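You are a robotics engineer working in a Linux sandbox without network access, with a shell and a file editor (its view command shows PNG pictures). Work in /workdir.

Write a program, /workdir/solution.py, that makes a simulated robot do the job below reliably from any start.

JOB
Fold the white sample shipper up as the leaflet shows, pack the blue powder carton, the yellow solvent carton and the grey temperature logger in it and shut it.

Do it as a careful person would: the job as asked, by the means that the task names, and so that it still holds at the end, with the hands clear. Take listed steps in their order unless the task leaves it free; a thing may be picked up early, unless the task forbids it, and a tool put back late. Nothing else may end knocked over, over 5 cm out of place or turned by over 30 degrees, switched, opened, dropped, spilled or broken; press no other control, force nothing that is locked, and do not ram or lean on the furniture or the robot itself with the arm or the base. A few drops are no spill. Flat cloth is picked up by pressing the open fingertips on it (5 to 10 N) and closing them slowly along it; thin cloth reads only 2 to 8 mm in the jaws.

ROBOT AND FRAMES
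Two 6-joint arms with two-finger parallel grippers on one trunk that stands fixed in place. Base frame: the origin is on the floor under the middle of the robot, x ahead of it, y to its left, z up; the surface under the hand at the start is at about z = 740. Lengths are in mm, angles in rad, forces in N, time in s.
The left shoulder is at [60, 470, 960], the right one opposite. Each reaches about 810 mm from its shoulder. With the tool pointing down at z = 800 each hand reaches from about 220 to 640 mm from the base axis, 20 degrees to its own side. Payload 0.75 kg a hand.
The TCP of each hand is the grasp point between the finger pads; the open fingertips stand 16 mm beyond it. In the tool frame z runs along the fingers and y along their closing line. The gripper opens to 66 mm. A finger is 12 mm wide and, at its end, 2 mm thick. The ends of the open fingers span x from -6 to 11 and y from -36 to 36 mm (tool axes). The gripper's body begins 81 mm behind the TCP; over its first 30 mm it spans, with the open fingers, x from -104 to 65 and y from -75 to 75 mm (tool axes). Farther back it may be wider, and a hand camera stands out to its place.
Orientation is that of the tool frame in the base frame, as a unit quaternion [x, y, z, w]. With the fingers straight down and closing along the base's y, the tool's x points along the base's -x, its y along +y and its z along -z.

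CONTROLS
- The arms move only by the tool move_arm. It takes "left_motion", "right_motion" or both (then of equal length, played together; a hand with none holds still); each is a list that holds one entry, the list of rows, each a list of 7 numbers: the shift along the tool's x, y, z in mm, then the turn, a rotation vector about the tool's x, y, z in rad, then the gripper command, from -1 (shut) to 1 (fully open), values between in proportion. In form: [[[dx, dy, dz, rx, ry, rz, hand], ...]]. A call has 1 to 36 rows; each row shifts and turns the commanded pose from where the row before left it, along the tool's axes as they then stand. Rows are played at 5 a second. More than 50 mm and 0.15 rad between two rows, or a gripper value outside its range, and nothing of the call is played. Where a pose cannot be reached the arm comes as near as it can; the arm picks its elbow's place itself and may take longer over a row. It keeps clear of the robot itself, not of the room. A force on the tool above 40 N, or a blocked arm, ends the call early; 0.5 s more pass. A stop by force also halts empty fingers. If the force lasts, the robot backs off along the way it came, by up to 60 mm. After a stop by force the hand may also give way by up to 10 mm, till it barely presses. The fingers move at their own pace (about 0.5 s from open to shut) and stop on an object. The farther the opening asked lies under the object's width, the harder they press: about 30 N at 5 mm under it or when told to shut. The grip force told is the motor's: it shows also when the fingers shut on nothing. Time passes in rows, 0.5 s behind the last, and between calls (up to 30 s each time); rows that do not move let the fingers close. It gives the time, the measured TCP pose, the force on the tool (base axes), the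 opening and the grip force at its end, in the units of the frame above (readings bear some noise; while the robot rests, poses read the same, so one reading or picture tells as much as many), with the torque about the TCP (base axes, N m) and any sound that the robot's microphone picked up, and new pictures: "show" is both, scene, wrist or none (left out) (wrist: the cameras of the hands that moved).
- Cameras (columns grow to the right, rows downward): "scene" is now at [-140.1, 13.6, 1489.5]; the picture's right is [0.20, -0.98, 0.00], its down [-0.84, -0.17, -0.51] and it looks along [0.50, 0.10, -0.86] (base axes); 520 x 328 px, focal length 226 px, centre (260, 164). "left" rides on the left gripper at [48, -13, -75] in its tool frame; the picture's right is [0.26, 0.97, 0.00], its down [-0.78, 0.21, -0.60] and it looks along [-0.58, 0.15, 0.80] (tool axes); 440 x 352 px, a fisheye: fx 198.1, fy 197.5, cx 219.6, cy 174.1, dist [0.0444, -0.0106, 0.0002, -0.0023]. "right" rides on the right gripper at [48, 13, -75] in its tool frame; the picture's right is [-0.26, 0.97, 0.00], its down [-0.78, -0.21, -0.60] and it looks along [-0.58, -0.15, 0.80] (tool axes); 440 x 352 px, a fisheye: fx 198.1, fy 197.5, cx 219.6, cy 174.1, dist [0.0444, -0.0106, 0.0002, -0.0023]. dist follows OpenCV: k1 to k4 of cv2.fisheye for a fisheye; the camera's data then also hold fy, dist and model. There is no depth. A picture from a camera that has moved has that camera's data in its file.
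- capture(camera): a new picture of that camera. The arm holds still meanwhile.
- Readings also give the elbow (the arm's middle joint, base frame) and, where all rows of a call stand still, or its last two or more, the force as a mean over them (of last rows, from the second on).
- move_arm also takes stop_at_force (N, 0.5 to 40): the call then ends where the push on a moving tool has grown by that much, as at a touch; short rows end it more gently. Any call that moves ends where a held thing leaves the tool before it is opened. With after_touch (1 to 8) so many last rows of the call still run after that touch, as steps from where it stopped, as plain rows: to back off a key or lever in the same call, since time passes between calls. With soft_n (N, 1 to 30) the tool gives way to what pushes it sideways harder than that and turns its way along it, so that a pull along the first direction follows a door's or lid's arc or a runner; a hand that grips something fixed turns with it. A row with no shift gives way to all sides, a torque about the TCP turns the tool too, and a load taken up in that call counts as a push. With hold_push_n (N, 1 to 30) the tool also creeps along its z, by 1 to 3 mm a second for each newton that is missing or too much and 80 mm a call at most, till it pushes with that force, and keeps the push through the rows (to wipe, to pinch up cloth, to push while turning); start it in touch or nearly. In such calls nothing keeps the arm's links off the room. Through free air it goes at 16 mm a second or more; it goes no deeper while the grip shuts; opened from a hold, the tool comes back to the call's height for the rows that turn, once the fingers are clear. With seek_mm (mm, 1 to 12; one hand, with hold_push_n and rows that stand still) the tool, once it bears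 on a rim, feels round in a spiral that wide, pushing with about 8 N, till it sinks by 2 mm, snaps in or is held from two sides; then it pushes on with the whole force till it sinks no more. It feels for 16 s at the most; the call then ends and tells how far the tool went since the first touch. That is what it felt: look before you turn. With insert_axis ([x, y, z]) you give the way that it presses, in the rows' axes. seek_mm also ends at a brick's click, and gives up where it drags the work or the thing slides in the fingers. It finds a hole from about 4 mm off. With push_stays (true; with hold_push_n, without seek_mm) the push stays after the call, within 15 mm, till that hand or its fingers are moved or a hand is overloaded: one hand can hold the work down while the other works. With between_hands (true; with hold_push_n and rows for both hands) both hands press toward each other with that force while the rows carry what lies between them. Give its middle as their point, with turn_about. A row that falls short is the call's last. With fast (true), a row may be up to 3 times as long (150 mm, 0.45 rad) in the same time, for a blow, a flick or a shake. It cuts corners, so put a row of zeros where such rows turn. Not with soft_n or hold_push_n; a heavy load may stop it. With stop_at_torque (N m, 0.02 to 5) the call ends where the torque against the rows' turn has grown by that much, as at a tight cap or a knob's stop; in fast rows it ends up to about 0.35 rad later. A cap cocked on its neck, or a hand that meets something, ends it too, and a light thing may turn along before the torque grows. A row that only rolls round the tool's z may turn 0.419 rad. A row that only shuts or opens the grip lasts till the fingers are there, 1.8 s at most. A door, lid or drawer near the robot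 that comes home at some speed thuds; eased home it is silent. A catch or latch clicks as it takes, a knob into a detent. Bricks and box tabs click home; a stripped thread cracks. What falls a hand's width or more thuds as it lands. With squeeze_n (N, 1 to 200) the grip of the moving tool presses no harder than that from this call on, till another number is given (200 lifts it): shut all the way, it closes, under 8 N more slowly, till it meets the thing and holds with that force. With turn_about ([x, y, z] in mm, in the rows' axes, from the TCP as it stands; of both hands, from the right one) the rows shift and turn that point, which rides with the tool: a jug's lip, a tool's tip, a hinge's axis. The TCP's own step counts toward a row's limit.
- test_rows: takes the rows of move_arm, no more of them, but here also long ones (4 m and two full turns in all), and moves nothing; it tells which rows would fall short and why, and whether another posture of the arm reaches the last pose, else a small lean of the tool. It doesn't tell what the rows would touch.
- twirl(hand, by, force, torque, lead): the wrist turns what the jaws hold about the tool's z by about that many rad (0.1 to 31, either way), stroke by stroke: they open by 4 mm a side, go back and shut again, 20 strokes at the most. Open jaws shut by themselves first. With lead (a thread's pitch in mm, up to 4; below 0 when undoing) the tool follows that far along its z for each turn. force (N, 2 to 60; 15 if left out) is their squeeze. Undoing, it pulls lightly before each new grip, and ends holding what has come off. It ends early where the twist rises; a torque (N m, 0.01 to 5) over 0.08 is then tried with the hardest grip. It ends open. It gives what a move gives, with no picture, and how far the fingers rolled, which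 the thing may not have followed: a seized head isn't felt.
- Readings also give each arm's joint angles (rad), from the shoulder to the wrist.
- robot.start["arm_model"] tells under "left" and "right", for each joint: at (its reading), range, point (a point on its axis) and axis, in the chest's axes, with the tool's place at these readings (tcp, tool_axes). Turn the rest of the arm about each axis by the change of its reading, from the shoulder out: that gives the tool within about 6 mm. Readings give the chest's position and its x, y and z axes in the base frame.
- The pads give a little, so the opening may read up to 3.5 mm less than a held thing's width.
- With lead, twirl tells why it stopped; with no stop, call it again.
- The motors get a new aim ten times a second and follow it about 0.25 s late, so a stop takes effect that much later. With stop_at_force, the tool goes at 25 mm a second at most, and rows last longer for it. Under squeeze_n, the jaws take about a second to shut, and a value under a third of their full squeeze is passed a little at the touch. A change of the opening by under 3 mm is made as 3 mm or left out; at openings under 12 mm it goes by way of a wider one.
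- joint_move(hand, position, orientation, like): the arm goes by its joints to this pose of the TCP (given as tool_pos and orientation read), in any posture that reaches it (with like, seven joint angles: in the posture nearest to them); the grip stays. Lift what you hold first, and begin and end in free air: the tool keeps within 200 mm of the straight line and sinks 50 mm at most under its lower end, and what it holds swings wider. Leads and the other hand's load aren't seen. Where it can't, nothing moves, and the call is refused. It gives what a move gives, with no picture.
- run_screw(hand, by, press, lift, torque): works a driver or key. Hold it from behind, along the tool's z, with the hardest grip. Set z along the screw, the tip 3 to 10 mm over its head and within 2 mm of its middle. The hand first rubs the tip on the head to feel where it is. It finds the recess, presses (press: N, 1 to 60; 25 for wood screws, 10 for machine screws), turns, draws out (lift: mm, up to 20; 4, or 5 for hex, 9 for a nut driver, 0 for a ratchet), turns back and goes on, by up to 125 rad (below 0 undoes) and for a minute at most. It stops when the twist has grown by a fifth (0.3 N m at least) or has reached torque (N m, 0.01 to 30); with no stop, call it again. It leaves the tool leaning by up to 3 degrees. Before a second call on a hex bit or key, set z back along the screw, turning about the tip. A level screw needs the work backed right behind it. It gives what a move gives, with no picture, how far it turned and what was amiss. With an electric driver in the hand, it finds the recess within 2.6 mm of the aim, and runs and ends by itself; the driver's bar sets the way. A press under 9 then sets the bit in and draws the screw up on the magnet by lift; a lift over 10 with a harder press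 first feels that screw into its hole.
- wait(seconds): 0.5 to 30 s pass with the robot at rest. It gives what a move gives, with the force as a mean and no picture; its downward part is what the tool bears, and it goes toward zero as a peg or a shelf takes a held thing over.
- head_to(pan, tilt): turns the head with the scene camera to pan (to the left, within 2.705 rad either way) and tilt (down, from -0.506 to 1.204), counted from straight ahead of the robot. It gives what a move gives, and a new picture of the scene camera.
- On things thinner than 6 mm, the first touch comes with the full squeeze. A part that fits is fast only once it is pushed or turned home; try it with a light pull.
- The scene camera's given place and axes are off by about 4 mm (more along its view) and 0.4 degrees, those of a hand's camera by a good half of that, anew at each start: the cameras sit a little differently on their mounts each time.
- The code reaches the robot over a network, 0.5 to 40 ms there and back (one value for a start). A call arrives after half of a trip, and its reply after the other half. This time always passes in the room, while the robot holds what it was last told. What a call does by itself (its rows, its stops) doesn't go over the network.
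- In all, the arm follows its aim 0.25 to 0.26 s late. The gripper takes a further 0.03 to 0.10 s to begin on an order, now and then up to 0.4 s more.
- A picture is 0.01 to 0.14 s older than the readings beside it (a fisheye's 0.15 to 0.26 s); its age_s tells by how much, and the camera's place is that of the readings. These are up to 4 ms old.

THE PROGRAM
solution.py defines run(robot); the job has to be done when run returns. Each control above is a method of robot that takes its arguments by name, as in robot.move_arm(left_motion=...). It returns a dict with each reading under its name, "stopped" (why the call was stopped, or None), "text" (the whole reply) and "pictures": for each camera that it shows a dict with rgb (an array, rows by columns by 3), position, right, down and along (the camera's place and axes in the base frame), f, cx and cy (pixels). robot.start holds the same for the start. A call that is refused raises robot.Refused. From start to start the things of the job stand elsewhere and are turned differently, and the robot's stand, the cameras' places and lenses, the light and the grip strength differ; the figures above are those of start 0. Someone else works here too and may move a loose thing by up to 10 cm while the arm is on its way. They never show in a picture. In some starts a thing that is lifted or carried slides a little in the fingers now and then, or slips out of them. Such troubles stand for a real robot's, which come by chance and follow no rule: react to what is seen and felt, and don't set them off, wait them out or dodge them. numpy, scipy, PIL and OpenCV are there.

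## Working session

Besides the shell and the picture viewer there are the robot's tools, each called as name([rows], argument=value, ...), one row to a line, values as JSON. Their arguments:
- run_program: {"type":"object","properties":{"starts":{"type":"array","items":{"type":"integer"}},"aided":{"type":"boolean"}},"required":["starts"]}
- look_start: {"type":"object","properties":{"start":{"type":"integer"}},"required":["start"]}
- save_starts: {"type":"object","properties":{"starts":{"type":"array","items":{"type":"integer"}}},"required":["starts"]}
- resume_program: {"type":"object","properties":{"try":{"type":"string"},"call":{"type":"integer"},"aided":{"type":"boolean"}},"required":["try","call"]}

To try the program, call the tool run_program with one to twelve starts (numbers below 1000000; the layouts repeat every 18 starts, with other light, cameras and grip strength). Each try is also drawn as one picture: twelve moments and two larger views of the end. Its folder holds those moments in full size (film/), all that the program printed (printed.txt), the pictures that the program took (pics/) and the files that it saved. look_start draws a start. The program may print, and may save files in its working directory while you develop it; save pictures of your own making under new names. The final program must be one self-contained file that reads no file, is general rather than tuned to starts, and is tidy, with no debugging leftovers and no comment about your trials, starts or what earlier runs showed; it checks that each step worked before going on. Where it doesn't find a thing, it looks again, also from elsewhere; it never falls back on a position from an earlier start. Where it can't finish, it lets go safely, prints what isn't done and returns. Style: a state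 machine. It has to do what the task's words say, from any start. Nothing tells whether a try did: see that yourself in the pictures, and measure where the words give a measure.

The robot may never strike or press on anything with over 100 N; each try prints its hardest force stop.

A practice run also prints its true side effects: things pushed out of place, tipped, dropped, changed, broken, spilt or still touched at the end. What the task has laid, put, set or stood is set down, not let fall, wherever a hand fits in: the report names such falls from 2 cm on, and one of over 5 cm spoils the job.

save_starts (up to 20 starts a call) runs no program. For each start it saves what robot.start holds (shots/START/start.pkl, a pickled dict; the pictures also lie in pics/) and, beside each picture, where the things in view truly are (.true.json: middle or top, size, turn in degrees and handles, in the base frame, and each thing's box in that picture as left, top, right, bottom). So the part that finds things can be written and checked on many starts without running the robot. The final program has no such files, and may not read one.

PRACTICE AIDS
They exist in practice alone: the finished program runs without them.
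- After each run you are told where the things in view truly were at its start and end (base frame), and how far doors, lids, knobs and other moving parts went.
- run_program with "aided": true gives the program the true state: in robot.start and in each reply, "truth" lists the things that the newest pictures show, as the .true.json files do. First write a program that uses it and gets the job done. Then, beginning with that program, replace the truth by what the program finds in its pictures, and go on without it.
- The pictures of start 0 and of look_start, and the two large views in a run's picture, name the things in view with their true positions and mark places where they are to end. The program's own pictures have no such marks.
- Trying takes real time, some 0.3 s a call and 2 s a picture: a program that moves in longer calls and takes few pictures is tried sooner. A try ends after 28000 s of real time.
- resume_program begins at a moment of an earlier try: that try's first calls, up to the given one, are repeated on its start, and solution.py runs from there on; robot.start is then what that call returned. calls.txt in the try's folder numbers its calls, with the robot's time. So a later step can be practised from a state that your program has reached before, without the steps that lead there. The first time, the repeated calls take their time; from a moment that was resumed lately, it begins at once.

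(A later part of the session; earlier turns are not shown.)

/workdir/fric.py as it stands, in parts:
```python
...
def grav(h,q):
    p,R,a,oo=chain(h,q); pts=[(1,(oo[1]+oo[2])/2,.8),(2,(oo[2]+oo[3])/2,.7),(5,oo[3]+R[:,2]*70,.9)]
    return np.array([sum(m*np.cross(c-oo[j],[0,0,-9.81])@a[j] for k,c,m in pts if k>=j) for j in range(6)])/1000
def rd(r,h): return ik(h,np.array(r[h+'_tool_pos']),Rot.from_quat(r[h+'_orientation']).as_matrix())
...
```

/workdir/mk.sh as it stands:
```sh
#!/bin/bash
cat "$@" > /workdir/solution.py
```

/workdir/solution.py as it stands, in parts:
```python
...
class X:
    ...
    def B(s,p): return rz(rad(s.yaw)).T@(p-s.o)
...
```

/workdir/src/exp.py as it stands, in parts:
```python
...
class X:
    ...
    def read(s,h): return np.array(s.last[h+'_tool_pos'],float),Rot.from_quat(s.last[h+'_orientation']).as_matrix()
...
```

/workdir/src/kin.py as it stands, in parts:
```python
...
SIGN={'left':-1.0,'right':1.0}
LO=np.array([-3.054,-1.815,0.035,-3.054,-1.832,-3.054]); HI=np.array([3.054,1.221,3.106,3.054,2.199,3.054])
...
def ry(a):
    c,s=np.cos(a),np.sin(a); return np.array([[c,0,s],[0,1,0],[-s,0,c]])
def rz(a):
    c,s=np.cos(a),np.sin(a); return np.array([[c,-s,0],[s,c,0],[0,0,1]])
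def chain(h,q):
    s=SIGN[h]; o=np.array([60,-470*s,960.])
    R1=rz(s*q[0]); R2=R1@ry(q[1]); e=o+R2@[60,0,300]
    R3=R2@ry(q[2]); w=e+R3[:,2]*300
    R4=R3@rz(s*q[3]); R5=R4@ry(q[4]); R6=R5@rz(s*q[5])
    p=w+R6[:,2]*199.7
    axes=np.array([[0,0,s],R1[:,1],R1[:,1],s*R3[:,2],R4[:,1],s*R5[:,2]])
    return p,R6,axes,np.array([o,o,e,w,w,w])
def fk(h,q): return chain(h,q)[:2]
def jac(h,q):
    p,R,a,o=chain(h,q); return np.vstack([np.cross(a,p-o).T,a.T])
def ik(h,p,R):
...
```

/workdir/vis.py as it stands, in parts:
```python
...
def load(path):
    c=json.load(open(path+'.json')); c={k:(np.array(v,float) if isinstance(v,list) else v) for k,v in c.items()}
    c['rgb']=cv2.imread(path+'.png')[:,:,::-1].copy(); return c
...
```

```bash
cd /workdir; cat > fric3.py <<'E'
exec(open('fric.py').read().split('img=')[0])
st,D=pickle.load(open(f'runs/011_start13/log.pkl','rb'))
for h in SIGN:
    qp=rd(st,h);X=[];K=[]
    for i,(cmd,r,w) in enumerate(D):
        q=rd(r,h);qc=ik(h,*cmd[h]);F=np.r_[r[h+'_contact_force'],np.array(r[h+'_wrist_torque'])*1000]
        X.append((q,np.degrees(q-qp),np.degrees(q-qc),grav(h,q),jac(h,q).T@F/1000));qp=q;K.append(i%5)
    X=np.array(X);K=np.array(K);d,e,g=X[:,1],X[:,2],X[:,3];res=np.zeros_like(e)
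    for j in range(6):
        m=(abs(d[:,j])>.3)&(K>0)
        A=np.c_[-np.sign(d[:,j]),g[:,j],-np.sign(d[:,j])*abs(g[:,j]),np.ones(len(d))]
        if j in (0,5): A=A[:,[0,3]]
        if j in (2,3,4): A=A[:,[0,1,3]]
        c=np.linalg.solve(A[m].T@A[m]+np.eye(A.shape[1])*.001,A[m].T@e[m,j]);res[:,j]=(e[:,j]-A@c)*m
        print(h,j,c,res[m,j].std().round(2),m.sum())
    ok=(abs(d[:,1:3])>.3).all(1)&(K>0)
    print(np.corrcoef(res[ok].T))
    C=np.array([jac(h,q)@np.radians(r) for q,r in zip(X[ok,0],res[ok])]);print('cart',C[:,:3].std(0),np.degrees(C[:,3:].std(0)))
    print(np.c_[K,d,e][:15])
E
python3 fric3.py; head -5 runs/011_start13/printed.txt
```

```text
left 0 [ 0.16 -0.11] 0.12 88
left 1 [ 0.31  0.2   0.11 -0.06] 0.12 76
left 2 [ 0.37  0.11 -0.06] 0.21 86
left 3 [0.12 1.41 0.1 ] 0.19 87
left 4 [0.25 0.06 0.14] 0.21 87
left 5 [ 0.1  -0.15] 0.27 87
[[ 1.   -0.17  0.15 -0.6  -0.02  0.73]
 [-0.17  1.   -0.74  0.07  0.44 -0.09]
 [ 0.15 -0.74  1.    0.   -0.7   0.03]
 [-0.6   0.07  0.    1.   -0.01 -0.73]
 [-0.02  0.44 -0.7  -0.01  1.    0.05]
 [ 0.73 -0.09  0.03 -0.73  0.05  1.  ]]
cart [0.88 0.68 0.65] [0.13 0.15 0.14]
[[  0.    25.21  14.78  15.19 -21.91 -44.9   -9.31  -0.27   0.14   0.22   0.37   0.09  -0.06]
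 [  1.    -0.88   1.48  -0.86  -1.7   -0.92   1.3    0.15   0.32   0.66  -0.03   0.47  -0.06]
 [  2.     2.28  -1.01   2.02   2.56   1.92  -2.38  -0.17   1.91   0.08  -0.07  -0.21   0.16]
 [  3.     1.05  -1.09   0.95   0.87   1.14  -0.85  -0.11   1.83   0.03  -0.2   -0.06   0.31]
 [  4.    -3.34   2.05  -3.03  -3.1   -2.94   3.11   0.15   0.28   0.6    0.3    0.6   -0.18]
 [  0.   -24.31   4.36  -8.69  26.42  13.57  -9.24   0.11   0.86   0.13   0.09  -0.22  -0.04]
 [  1.     0.97   0.87   1.03  -1.24   1.3   -1.49  -0.22   0.43  -0.15   0.16  -0.22  -0.23]
 [  2.    -2.24  -0.74  -1.94   2.34  -1.81   2.75   0.14   2.29   0.52  -0.1    0.57  -0.08]
 [  3.    -0.84  -0.97  -0.68   0.82  -1.38   1.17   0.3    2.32   0.84  -0.28   0.19   0.09]
 [  4.     3.19   1.34   3.06  -3.2    3.    -3.55  -0.11   0.06   0.29   0.12  -0.4    0.14]
 [  0.     5.44   5.2   -9.95   2.04  -9.58  36.11  -0.26   0.33   0.64   0.03   0.52  -0.37]
 [  1.    -0.84   1.12   0.71   0.9   -1.65  -0.5    0.21   0.15   0.05  -0.36   0.17   0.43]
 [  2.     2.17  -0.33  -1.6   -2.12   2.02   2.19  -0.23   2.43   1.05   0.12  -0.41   0.01]
 [  3.     1.18  -1.03  -1.15  -0.99   1.27   1.19  -0.05   2.4    0.9    0.13  -0.14   0.2 ]
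 [  4.    -3.37   1.63   2.44   3.31  -3.06  -3.54   0.18   0.43  -0.26  -0.16   0.4    0.27]]
right 0 [0.11 0.04] 0.09 88
right 1 [0.64 0.17 0.07 0.05] 0.21 73
right 2 [ 0.35  0.26 -0.34] 0.21 87
right 3 [ 0.09  0.72 -0.06] 0.18 88
right 4 [ 0.16  0.6  -0.07] 0.18 87
right 5 [0.11 0.09] 0.24 87
[[ 1.   -0.09 -0.03 -0.7  -0.17  0.79]
 [-0.09  1.   -0.59 -0.08  0.44  0.01]
 [-0.03 -0.59  1.    0.25 -0.71 -0.06]
 [-0.7  -0.08  0.25  1.   -0.07 -0.77]
 [-0.17  0.44 -0.71 -0.07  1.   -0.08]
 [ 0.79  0.01 -0.06 -0.77 -0.08  1.  ]]
cart [0.74 0.62 1.55] [0.14 0.19 0.13]
[[   0.    -10.27   -1.5    47.96   17.59  -62.8  -158.96   -0.04    0.33   -0.28   -0.56    0.49    0.73]
 [   1.     -1.2     1.3    -0.54   -0.61   -1.4     0.21    0.06    0.33    0.48    0.13    0.39   -0.36]
 [   2.      2.35   -0.55    2.16    2.55    1.8    -2.5    -0.19    2.37    0.05    0.08   -0.4    -0.26]
 [   3.      1.03   -1.04    0.88    0.64    1.3    -0.66   -0.15    2.33   -0.07   -0.28   -0.1     0.08]
 [   4.     -3.46    1.63   -3.18   -3.17   -2.82    3.06   -0.01    0.37    0.35    0.15    0.68   -0.46]
 [   0.    -18.98    4.41  -10.59    1.5     6.99  123.13    0.29    0.25    0.72   -0.24   -0.21   -0.1 ]
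 [   1.      1.01    1.08    0.55   -1.32    1.59   -0.71   -0.      0.04   -0.04   -0.25    0.08    0.48]
 [   2.     -2.42   -0.11   -1.63    2.91   -2.4     2.05    0.18    2.53    0.94    0.06    0.28   -0.07]
 [   3.     -1.04   -0.94   -1.29    0.76   -0.93    0.93    0.14    2.58    0.65   -0.19    0.34   -0.14]
 [   4.      3.4     1.09    2.93   -3.66    3.2    -3.18   -0.06    0.07   -0.02   -0.25   -0.05    0.29]
 [   0.     -4.14  -12.44   17.49    1.53    4.07 -148.88    0.21    2.34   -0.29   -0.09   -0.31    0.45]
 [   1.     -1.5    -0.13    1.43    1.26   -0.74   -1.63    0.02    0.91   -0.16   -0.13    0.24    0.13]
 [   2.      2.64   -1.24   -1.97   -2.79    2.3     2.63    0.06    2.26    0.47   -0.32   -0.06    0.16]
 [   3.      0.91   -1.18   -0.64   -0.79    0.66    0.98   -0.04    2.09    0.83   -0.1    -0.4     0.14]
 [   4.     -3.3     1.36    3.01    3.41   -3.31   -3.22    0.26   -0.16    0.25   -0.29   -0.11    0.51]]
time_s: 1.0
left_tool_pos: [351.6, 251.4, 950.6]
left_orientation: [0.0, 1.0, 0.0, -0.002]
left_contact_force: [0.5, -0.6, 5.1]
left_wrist_torque: [0.2, 0.18, 0.0]
```

```bash
cd /workdir
cat > src/arm.py <<'E'
STIFF=np.array([43,265,227,10.4,37,10.4])
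SAG=np.radians([0,.19,.12,1.0,.4,0]); DRY=np.radians([.13,.38,.36,.1,.2,.1]); GEAR=np.radians([0,.105,0,0,0,0])
TIP=np.array([5,0,16.])
def weight(h,q):
    p,R,a,o=chain(h,q); pts=[(1,(o[1]+o[2])/2,.8),(2,(o[2]+o[3])/2,.7),(5,o[3]+R[:,2]*70,.9)]
    return np.array([sum(m*np.cross(c-o[j],[0,0,-9.81])@a[j] for k,c,m in pts if k>=j) for j in range(6)])/1000
class Unreachable(Exception): pass
class Path:
    def __init__(s,arm):
        s.arm=arm; s.q=arm.q; s.width=arm.width; s.force=arm.force; s.steps=[]
    @property
    def pose(s): return fk(s.arm.side,s.q)
    def add(s,q): s.q=q; s.steps.append((q,s.width,s.force)); return s
    def line(s,pose,step=25,force=None):
        p0,R0=s.pose; p,R=pose; rv=Rot.from_matrix(R0.T@R).as_rotvec(); f0=s.force
        f1=f0 if force is None else np.array(force,float)
        n=int(max(1,np.ceil(np.linalg.norm(p-p0)/step),np.ceil(np.linalg.norm(rv)/min(.11,step/100))))
        for k in np.arange(1,n+1)/n:
            s.force=f0+(f1-f0)*k
            q=s.arm.solve((p0+(p-p0)*k,R0@Rot.from_rotvec(rv*k).as_matrix()))
            if abs(q-s.q).max()>1: raise Unreachable('wrist flip')
            s.add(q)
        return s
    def by(s,d,step=25,force=None):
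        p,R=s.pose; return s.line((p+d,R),step,force)
    def swing(s,pose):
        q0,q1=s.q,s.arm.solve(pose); ps=[fk(s.arm.side,q0+(q1-q0)*k/12) for k in range(13)]
        n=int(np.ceil(12*max(max(np.linalg.norm(a[0]-b[0])/35,Rot.from_matrix(a[1].T@b[1]).magnitude()/.13) for a,b in zip(ps,ps[1:]))+1e-6))
        for k in range(1,n+1): s.add(q0+(q1-q0)*k/n)
        return s
    def grip(s,w,n=0): s.width=w; return s.pause(n)
    def press(s,force,n=3):
        f0=s.force
        for k in range(1,n+1): s.force=f0+(np.array(force,float)-f0)*k/n; s.add(s.q)
        return s
    def pause(s,n):
        for _ in range(n): s.add(s.q)
        return s
class Arm:
    def __init__(s,side):
        s.side=side; s.offset=np.zeros(6); s.width=66.; s.force=np.zeros(3); s.slip=np.zeros(6); s.trim=np.zeros(6); s.q=None; s.cmd=None
    def solve(s,pose):
        q=ik(s.side,*pose)
        if q is None or (q-s.offset<LO+.03).any() or (q-s.offset>HI-.03).any(): raise Unreachable(f'{s.side} {pose[0]} {q}')
        return q
    def path(s): return Path(s)
    def read(s,reply): return np.array(reply[s.side+'_tool_pos'],float),Rot.from_quat(reply[s.side+'_orientation']).as_matrix()
    def joints(s,reply): return ik(s.side,*s.read(reply))+s.offset
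    def aim(s,q,force):
        s.slip=np.clip(s.slip+(q-s.q)/np.radians(.1),-1,1); s.q=q; s.force=force
        p,R,a,o=chain(s.side,q); push=np.cross(a,p+R@TIP-o)@force/1000; g=weight(s.side,q)
        return fk(s.side,q-s.offset+s.trim-SAG*g+push/STIFF+s.slip*(DRY+GEAR*abs(g-push)))
    def row(s,target,width):
        (p0,R0),(p,R)=s.cmd,target; s.cmd=target; s.width=width
        return [float(v) for v in (*(R0.T@(p-p0)),*Rot.from_matrix(R0.T@R).as_rotvec(),width/33-1)]
class Stopped(Exception): pass
class Rig:
    def __init__(s,robot):
        s.robot=robot; s.last=robot.start; s.arms={h:Arm(h) for h in SIGN}; s.calls=0
    def call(s,name,**kw):
        s.calls+=1; r=getattr(s.robot,name)(**kw); s.last={**s.last,**r}; return r
    def sync(s,h,pose):
        a=s.arms[h]; s.call('joint_move',hand=h,position=[float(v) for v in pose[0]],orientation=[float(v) for v in Rot.from_matrix(pose[1]).as_quat()])
        a.cmd=pose; a.q=a.joints(s.last); a.force=np.zeros(3); a.slip=np.zeros(6)
    def pose(s,h): return fk(h,s.arms[h].joints(s.last))
    def play(s,*paths,show=None,**kw):
        n=max(len(p.steps) for p in paths); aims=[]
        for p in paths:
            p.pause(n-len(p.steps)); aims.append([(p.arm.aim(q,f),w) for q,w,f in p.steps])
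        rows=[[] for _ in paths]
        for k in range(n):
            starts=[p.arm.cmd for p in paths]
            moves=[(a[k][0][0]-c[0],Rot.from_matrix(c[1].T@a[k][0][1]).as_rotvec()) for a,c in zip(aims,starts)]
            m=int(max(max(np.linalg.norm(d)/49,np.linalg.norm(r)/.148) for d,r in moves))+1
            for i in range(1,m+1):
                for p,a,c,(d,r),out in zip(paths,aims,starts,moves,rows):
                    out.append(p.arm.row((c[0]+d*i/m,c[1]@Rot.from_rotvec(r*i/m).as_matrix()),a[k][1]))
        n=len(rows[0])
        for i in range(0,n,36):
            args=dict(kw,**{p.arm.side+'_motion':[r[i:i+36]] for p,r in zip(paths,rows)})
            if show and i+36>=n: args['show']=show
            r=s.call('move_arm',**args)
            if r['stopped'] or 'out of reach' in r['text']: raise Stopped(r['text'])
        return r
E
cat > src/exp.py <<'E'
import pickle,sys,time
np.set_printoptions(precision=1, suppress=True, linewidth=200)
rad=np.radians
CAL={'left':rad([-0.76,0.25,-0.29,1.33,1.15,1.29]),'right':rad([-0.48,0.01,-0.54,-0.03,2.16,0.66])}
def tool(az,tilt,roll): return rz(rad(az))@ry(np.pi-rad(tilt))@rz(rad(roll))
SHORT={'left side':'LS','right side':'RS','left front ear':'LFE','right front ear':'RFE','left back ear':'LBE','right back ear':'RBE','front wall':'FW','wall top':'WT','inner wall':'IW','back wall':'BW','lid':'LID','lid flap':'FL','left lid wing':'LW','right lid wing':'RW'}
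class X(Rig):
    def __init__(s,robot,state=None):
        Rig.__init__(s,robot); s.ang={}; s.log=[]; s.t0=time.time()
        if state:
            st=pickle.load(open('/workdir/runs/'+state,'rb')); s.calls=st['calls']; s.ang=st['ang']; s.o=st['o']; s.yaw=st['yaw']; s.z=st['z']
            for h in SIGN: s.arms[h].__dict__.update(st['arms'][h])
        s.truth(); s.L,s.R=s.arms['left'],s.arms['right']
        if not state:
            for h in SIGN:
                s.arms[h].offset=CAL[h]; s.sync(h,(np.array([350,-250*SIGN[h],950.]),ry(np.pi)))
    def save(s): pickle.dump(dict(calls=s.calls,ang=s.ang,o=s.o,yaw=s.yaw,z=s.z,arms={h:a.__dict__ for h,a in s.arms.items()},last={k:v for k,v in s.last.items() if k!='pictures'}),open(f's{s.calls}.pkl','wb'))
    def truth(s):
        for t in s.last.get('truth',[]):
            n=t['name'][21:]
            if t['name']=='white sample shipper': s.o=np.array([*t['centre'][:2],740.]);s.yaw=t['yaw'];s.z=(t['centre'][2],t['tilt'])
            elif n in SHORT: s.ang[SHORT[n]]=round(t['now'])
    def W(s,p): return s.o+rz(rad(s.yaw))@np.array(p,float)
    def V(s,p): return rz(rad(s.yaw))@np.array(p,float)
    def at(s,p,az,tilt,roll,tip=TIP):
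        R=tool(az+s.yaw,tilt,roll); return s.W(p)-R@np.array(tip,float),R
    def go(s,*paths,tag='',**kw):
        r=s.play(*paths,**kw)
        if kw.get('show'): s.truth()
        msg=''
        for p in paths:
            h=p.arm.side;B=rz(rad(s.yaw)).T; a,b=s.pose(h),p.pose
            msg+=f" {h[0]} err{B@(a[0]+a[1]@TIP-b[0]-b[1]@TIP)} F{(B@s.last[h+'_contact_force']).round()} w{s.last[h+'_width']}"
        snd=[l[:200] for l in r['text'].split('\n') if not l.startswith(('time_s','left_','right_','chest','head pan','truth')) and 'joints allow' not in l]
        print(s.calls,tag,msg,*snd,s.state() if kw.get('show') else ''); s.save()
    def state(s): return f"| {s.o[:2]} {s.yaw} {'' if s.z[0]<743 and not s.z[1] else s.z} "+' '.join(f'{k}={v}' for k,v in s.ang.items() if v)
    def look(s,tag='',cam='scene'):
        s.call('capture',camera=cam);s.truth();print(s.calls,tag,s.state()); s.save()
    def wait(s,t): s.call('wait',seconds=t)
E
cat > e1.py <<'E'
def run(robot):
    x=X(robot);L,R=x.L,x.R
    x.call('head_to',pan=0.1,tilt=.95)
    for i in range(2):
        D=lambda z:x.at([-109,80,z],0,0,0)
        x.go(L.path().grip(36).swing(D(40)).line(D(3),10).press([0,0,-6]),show='scene')
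        o0,y0=x.o.copy(),x.yaw; p=L.path()
        for k in np.linspace(0,1,21)[1:]:
            x.o=o0+k*(np.array([400,70,740])-o0);x.yaw=y0+k*(-90-y0);p.line(D(3))
        x.go(p,show='scene')
        x.go(L.path().by([0,0,50],force=[0,0,0]),show='scene')
    P=lambda a,z,t=35:x.at([a,0,z],0,t,-90,(5,11,16))
    H=lambda z:x.at([30,0,z],130,25,0,(10,0,16))
    x.go(L.path().grip(20).swing(P(-140,60)).line(P(-140,20)),R.path().grip(0).swing(H(60)).line(H(20)))
    x.go(R.path().line(H(3),8).press([0,0,-10]),show='scene')
    x.go(L.path().line(P(-138,0),8).press([0,0,-2]))
    x.go(L.path().line(P(-130,0),3).press(x.V([4,0,0])),show='both')
    for a in (10,20,30,45,60,75,90):
        x.go(L.path().line(P(-86.5-43.5*np.cos(rad(a)),43.5*np.sin(rad(a))),3,force=x.V([4*np.cos(rad(a)),0,-4*np.sin(rad(a))])*(a<40)),tag=a,show='both')
    x.go(L.path().line(P(-130,60)),show='scene')
    x.wait(5);x.look()
    x.wait(20);x.look()
    print(time.time()-x.t0)
E
./mk.sh src/kin.py src/arm.py src/exp.py e1.py
```

```text
(no output)
```

run_program(starts=[2], aided=true)

```text
start 2: the program crashed; ended at 22 s after 9 calls; force stops 0; side effects: none; picture: runs/012_start2/film.png
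truly, at the start (base frame, mm): white sample shipper middle [431.0, 125.0, 741.0], turned -23.0 degrees; blue powder carton middle [351.0, -355.0, 755.0], turned -36.0 degrees; white sample shipper inside top [432.0, 127.0, 743.0], turned -23.0 degrees; yellow solvent carton middle [403.0, -133.0, 755.0], turned 165.0 degrees; grey temperature logger middle [309.0, -78.0, 749.0], turned -129.0 degrees; white sample shipper left front ear middle [300.0, 91.0, 741.0], turned to -0.0 degrees (shut 90.0, open 0.0); white sample shipper left side middle [332.0, 167.0, 741.0], turned to 0.0 degrees (shut 90.0, open 0.0); white sample shipper front wall middle [400.0, 51.0, 741.0], turned to -0.0 degrees (shut 90.0, open 0.0); white sample shipper wall top middle [390.0, 28.0, 741.0], turned to -0.0 degrees (shut 90.0, open 0.0); white sample shipper inner wall middle [381.0, 5.0, 741.0], turned to 0.0 degrees (shut 90.0, open 0.0); white sample shipper left back ear middle [363.0, 241.0, 741.0], turned to 0.0 degrees (shut 90.0, open 0.0); white sample shipper back wall middle [463.0, 200.0, 741.0], turned to -0.0 degrees (shut 90.0, open 0.0); white sample shipper right front ear middle [499.0, 7.0, 741.0], turned to -0.0 degrees (shut 90.0, open 0.0); white sample shipper right side middle [531.0, 83.0, 741.0], turned to 0.0 degrees (shut 90.0, open 0.0); white sample shipper left lid wing middle [403.0, 310.0, 741.0], turned to 0.0 degrees (shut 90.0, open 0.0); white sample shipper lid middle [492.0, 269.0, 741.0], turned to -0.0 degrees (shut 90.0, open 0.0)
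truly, at the end (base frame, mm): white sample shipper middle [520.0, 38.0, 741.0], turned -33.0 degrees; blue powder carton middle [351.0, -355.0, 755.0], turned -36.0 degrees; white sample shipper inside top [521.0, 40.0, 743.0], turned -33.0 degrees; yellow solvent carton middle [403.0, -133.0, 755.0], turned 165.0 degrees; grey temperature logger middle [309.0, -78.0, 749.0], turned -129.0 degrees; white sample shipper left back ear middle [474.0, 164.0, 742.0], turned to -0.0 degrees (shut 90.0, open 0.0); white sample shipper left lid wing middle [526.0, 225.0, 742.0], turned to 0.1 degrees (shut 90.0, open 0.0); white sample shipper left side middle [430.0, 98.0, 742.0], turned to 0.0 degrees (shut 90.0, open 0.0); white sample shipper back wall middle [564.0, 106.0, 742.0], turned to 0.0 degrees (shut 90.0, open 0.0); white sample shipper lid middle [606.0, 169.0, 742.0], turned to 0.0 degrees (shut 90.0, open 0.0); white sample shipper lid flap middle [645.0, 228.0, 742.0], turned to -0.0 degrees (shut 90.0, open 0.0); white sample shipper left front ear middle [384.0, 28.0, 742.0], turned to 0.0 degrees (shut 90.0, open 0.0); white sample shipper front wall middle [476.0, -29.0, 742.0], turned to 0.0 degrees (shut 90.0, open 0.0); white sample shipper right lid wing middle [689.0, 117.0, 742.0], turned to 0.0 degrees (shut 90.0, open 0.0); white sample shipper right back ear middle [654.0, 46.0, 742.0], turned to 0.0 degrees (shut 90.0, open 0.0); white sample shipper wall top middle [462.0, -50.0, 742.0], turned to -0.0 degrees (shut 90.0, open 0.0)
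truly, parts that move: white sample shipper left front ear turns from 90 (shut) to 0 (open) degrees: -0 at the start, -0 to -0 on the way, 0 at the end; white sample shipper left side turns from 90 (shut) to 0 (open) degrees: 0 at the start, 0 to 0.1 on the way, 0 at the end; white sample shipper front wall turns from 90 (shut) to 0 (open) degrees: -0 at the start, -0 to -0 on the way, 0 at the end; white sample shipper wall top turns from 90 (shut) to 0 (open) degrees: -0 at the start, -0 to -0 on the way, -0 at the end; white sample shipper inner wall turns from 90 (shut) to 0 (open) degrees: 0 at the start, 0 to 0 on the way, 0 at the end; white sample shipper left back ear turns from 90 (shut) to 0 (open) degrees: 0 at the start, -0.1 to 0 on the way, -0 at the end; white sample shipper back wall turns from 90 (shut) to 0 (open) degrees: -0 at the start, -0 to -0 on the way, 0 at the end; white sample shipper right front ear turns from 90 (shut) to 0 (open) degrees: -0 at the start, -0 to -0 on the way, -0 at the end
4   l err[-1.2 -0.7 -1.3] F[ 5. -1.  8.] w35.9 | [431. 125.] -23.0  
5   l err[-3.5  3.1 -1.5] F[-16.   1.   6.] w35.9 | [470.  68.] -38.0  
6   l err[0.2 1.3 0.8] F[ 1.  0. -6.] w35.9 | [471.  67.] -38.0  
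7   l err[-1.2 -0.5 -1.6] F[2. 1. 8.] w35.9 | [471.  67.] -38.0  
8   l err[-4.4  2.1 -1.4] F[-15.   2.   7.] w35.9 | [521.  38.] -33.0  
9   l err[-1.7  0.7  2.3] F[ 3. -0. -6.] w35.9 | [520.  38.] -33.0  
Traceback (most recent call last):
  File "solution.py", line 168, in run
    x.go(L.path().grip(20).swing(P(-140,60)).line(P(-140,20)),R.path().grip(0).swing(H(60)).line(H(20)))
         ~~~~~~~~~~~~~~~~~~~~~~~~~~~~~~~~~~~~~~~~^^^^^^^^^^^^
  File "solution.py", line 51, in line
    q=s.arm.solve((p0+(p-p0)*k,R0@Rot.from_rotvec(rv*k).as_matrix()))
  File "solution.py", line 75, in solve
    if q is None or (q-s.offset<LO+.03).any() or (q-s.offset>HI-.03).any(): raise Unreachable(f'{s.side} {pose[0]} {q}')
                                                                            ^^^^^^^^^^^^^^^^^^^^^^^^^^^^^^^^^^^^^^^^^^^^
<run_path>.Unreachable: left [405.2 118.5 779.4] [ 0.9  0.5  2.  -1.4  0.2 -3.1]
```

```bash
cd /workdir; sed -i 's/.press(\[0,0,-6\])/.press([0,0,-15])/; s/grip(36).swing(D(40))/grip(40).swing(D(40))/; s/x.at(\[-109,80,z\],0,0,0)/x.at([-109,81,z],0,0,0)/' e1.py; ./mk.sh src/kin.py src/arm.py src/exp.py e1.py
```

```text
(no output)
```

run_program(starts=[2], aided=true)

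```text
start 2: the program ran to its end; ended at 65 s after 25 calls; force stops 0; side effects: shipper is still touched; picture: runs/013_start2/film.png
truly, at the start (base frame, mm): white sample shipper middle [431.0, 125.0, 741.0], turned -23.0 degrees; blue powder carton middle [351.0, -355.0, 755.0], turned -36.0 degrees; white sample shipper inside top [432.0, 127.0, 743.0], turned -23.0 degrees; yellow solvent carton middle [403.0, -133.0, 755.0], turned 165.0 degrees; grey temperature logger middle [309.0, -78.0, 749.0], turned -129.0 degrees; white sample shipper left front ear middle [300.0, 91.0, 741.0], turned to -0.0 degrees (shut 90.0, open 0.0); white sample shipper left side middle [332.0, 167.0, 741.0], turned to 0.0 degrees (shut 90.0, open 0.0); white sample shipper front wall middle [400.0, 51.0, 741.0], turned to -0.0 degrees (shut 90.0, open 0.0); white sample shipper wall top middle [390.0, 28.0, 741.0], turned to -0.0 degrees (shut 90.0, open 0.0); white sample shipper inner wall middle [381.0, 5.0, 741.0], turned to 0.0 degrees (shut 90.0, open 0.0); white sample shipper left back ear middle [363.0, 241.0, 741.0], turned to 0.0 degrees (shut 90.0, open 0.0); white sample shipper back wall middle [463.0, 200.0, 741.0], turned to -0.0 degrees (shut 90.0, open 0.0); white sample shipper right front ear middle [499.0, 7.0, 741.0], turned to -0.0 degrees (shut 90.0, open 0.0); white sample shipper right side middle [531.0, 83.0, 741.0], turned to 0.0 degrees (shut 90.0, open 0.0); white sample shipper left lid wing middle [403.0, 310.0, 741.0], turned to 0.0 degrees (shut 90.0, open 0.0); white sample shipper lid middle [492.0, 269.0, 741.0], turned to -0.0 degrees (shut 90.0, open 0.0)
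truly, at the end (base frame, mm): white sample shipper middle [405.0, 70.0, 741.0], turned -86.0 degrees; blue powder carton middle [351.0, -355.0, 755.0], turned -36.0 degrees; white sample shipper inside top [407.0, 70.0, 743.0], turned -86.0 degrees; yellow solvent carton middle [403.0, -133.0, 755.0], turned 165.0 degrees; grey temperature logger middle [296.0, -88.0, 749.0], turned -120.0 degrees; white sample shipper left side middle [397.0, 178.0, 745.0], turned to 8.0 degrees (shut 90.0, open 0.0); white sample shipper right side middle [413.0, -38.0, 742.0], turned to 0.1 degrees (shut 90.0, open 0.0); white sample shipper back wall middle [485.0, 76.0, 741.0], turned to 0.0 degrees (shut 90.0, open 0.0); white sample shipper front wall middle [324.0, 64.0, 741.0], turned to 0.0 degrees (shut 90.0, open 0.0); white sample shipper left back ear middle [477.0, 183.0, 745.0], turned to 0.2 degrees (shut 90.0, open 0.0); white sample shipper wall top middle [300.0, 62.0, 742.0], turned to -0.0 degrees (shut 90.0, open 0.0); white sample shipper right back ear middle [493.0, -32.0, 742.0], turned to 0.1 degrees (shut 90.0, open 0.0); white sample shipper right front ear middle [330.0, -44.0, 742.0], turned to 0.1 degrees (shut 90.0, open 0.0); white sample shipper left front ear middle [314.0, 172.0, 745.0], turned to 0.0 degrees (shut 90.0, open 0.0); white sample shipper inner wall middle [275.0, 61.0, 742.0], turned to -0.0 degrees (shut 90.0, open 0.0); white sample shipper lid middle [561.0, 82.0, 742.0], turned to -0.0 degrees (shut 90.0, open 0.0)
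truly, parts that move: white sample shipper left front ear turns from 90 (shut) to 0 (open) degrees: -0 at the start, -0 to -0 on the way, 0 at the end; white sample shipper left side turns from 90 (shut) to 0 (open) degrees: 0 at the start, 0 to 23.3 on the way, 8 at the end; white sample shipper front wall turns from 90 (shut) to 0 (open) degrees: -0 at the start, -0 to -0 on the way, 0 at the end; white sample shipper wall top turns from 90 (shut) to 0 (open) degrees: -0 at the start, -0 to -0 on the way, -0 at the end; white sample shipper inner wall turns from 90 (shut) to 0 (open) degrees: 0 at the start, 0 to 0 on the way, -0 at the end; white sample shipper left back ear turns from 90 (shut) to 0 (open) degrees: 0 at the start, -0.2 to 0.2 on the way, 0.2 at the end; white sample shipper back wall turns from 90 (shut) to 0 (open) degrees: -0 at the start, -0 to 0.1 on the way, 0 at the end; white sample shipper right front ear turns from 90 (shut) to 0 (open) degrees: -0 at the start, -0 to 0.1 on the way, 0.1 at the end
4   l err[-1.4 -0.6 -1.4] F[ 8. -2. 13.] w40.0 | [431. 125.] -23.0  
5   l err[-8.   0.1 -1.6] F[-12. -10.  12.] w39.6 | [408.  70.] -85.0  
6   l err[-1.6  0.5  0.2] F[-1. -1. -6.] w40.0 | [407.  69.] -85.0  
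7   l err[ 0.   0.8 -1.9] F[ 7.  9. 15.] w40.0 | [407.  69.] -85.0  
8   l err[-6.7 -1.8 -1.3] F[-12. -11.  12.] w40.0 | [405.  71.] -86.0  
9   l err[-1.   0.2  3.8] F[ 1.  1. -6.] w40.0 | [404.  71.] -86.0  
10   l err[-0.5  0.5  1.6] F[-0. -1.  4.] w20.0 r err[ 2.4 -2.8 -7.2] F[ 9. -6.  4.] w0.0 
11   r err[ 0.2 -1.3  0.4] F[ 6. -3.  9.] w0.0 | [405.  72.] -86.0  
12   l err[-1.   0.1 -0.6] F[-5. -8.  9.] w19.6 
13   l err[ 1.8 -0.7 -0.2] F[-16.  -7.   7.] w21.1 | [405.  71.] -86.0  
14 10  l err[ 1.8 -0.5 -2.5] F[-10.   5.  -8.] w21.5 | [405.  70.] -86.0  LS=4
15 20  l err[-0.2 -0.2 -3.9] F[-12.   2.  -8.] w21.5 | [405.  70.] -86.0  LS=12
16 30  l err[-0.6 -0.6 -3.3] F[-10.   1.  -7.] w21.1 | [405.  70.] -86.0  LS=23
17 45  l err[-0.2 -1.1 -0.2] F[-1. -1. -8.] w20.0 | [405.  70.] -86.0  LS=8
18 60  l err[-0.3 -1.1 -0.7] F[-0. -1. -6.] w20.0 | [405.  70.] -86.0  LS=8
19 75  l err[ 0.7 -1.1  0.2] F[-1.  1. -6.] w20.0 | [405.  70.] -86.0  LS=8
20 90  l err[-0.5  0.1 -1. ] F[-6. -8.  4.] w20.0 | [405.  70.] -86.0  LS=8
21   l err[ 1.   1.6 -0.7] F[ 5.  8. -6.] w20.0 | [405.  70.] -86.0  LS=8
23  | [405.  70.] -86.0  LS=8
25  | [405.  70.] -86.0  LS=8
56.87986159324646
```

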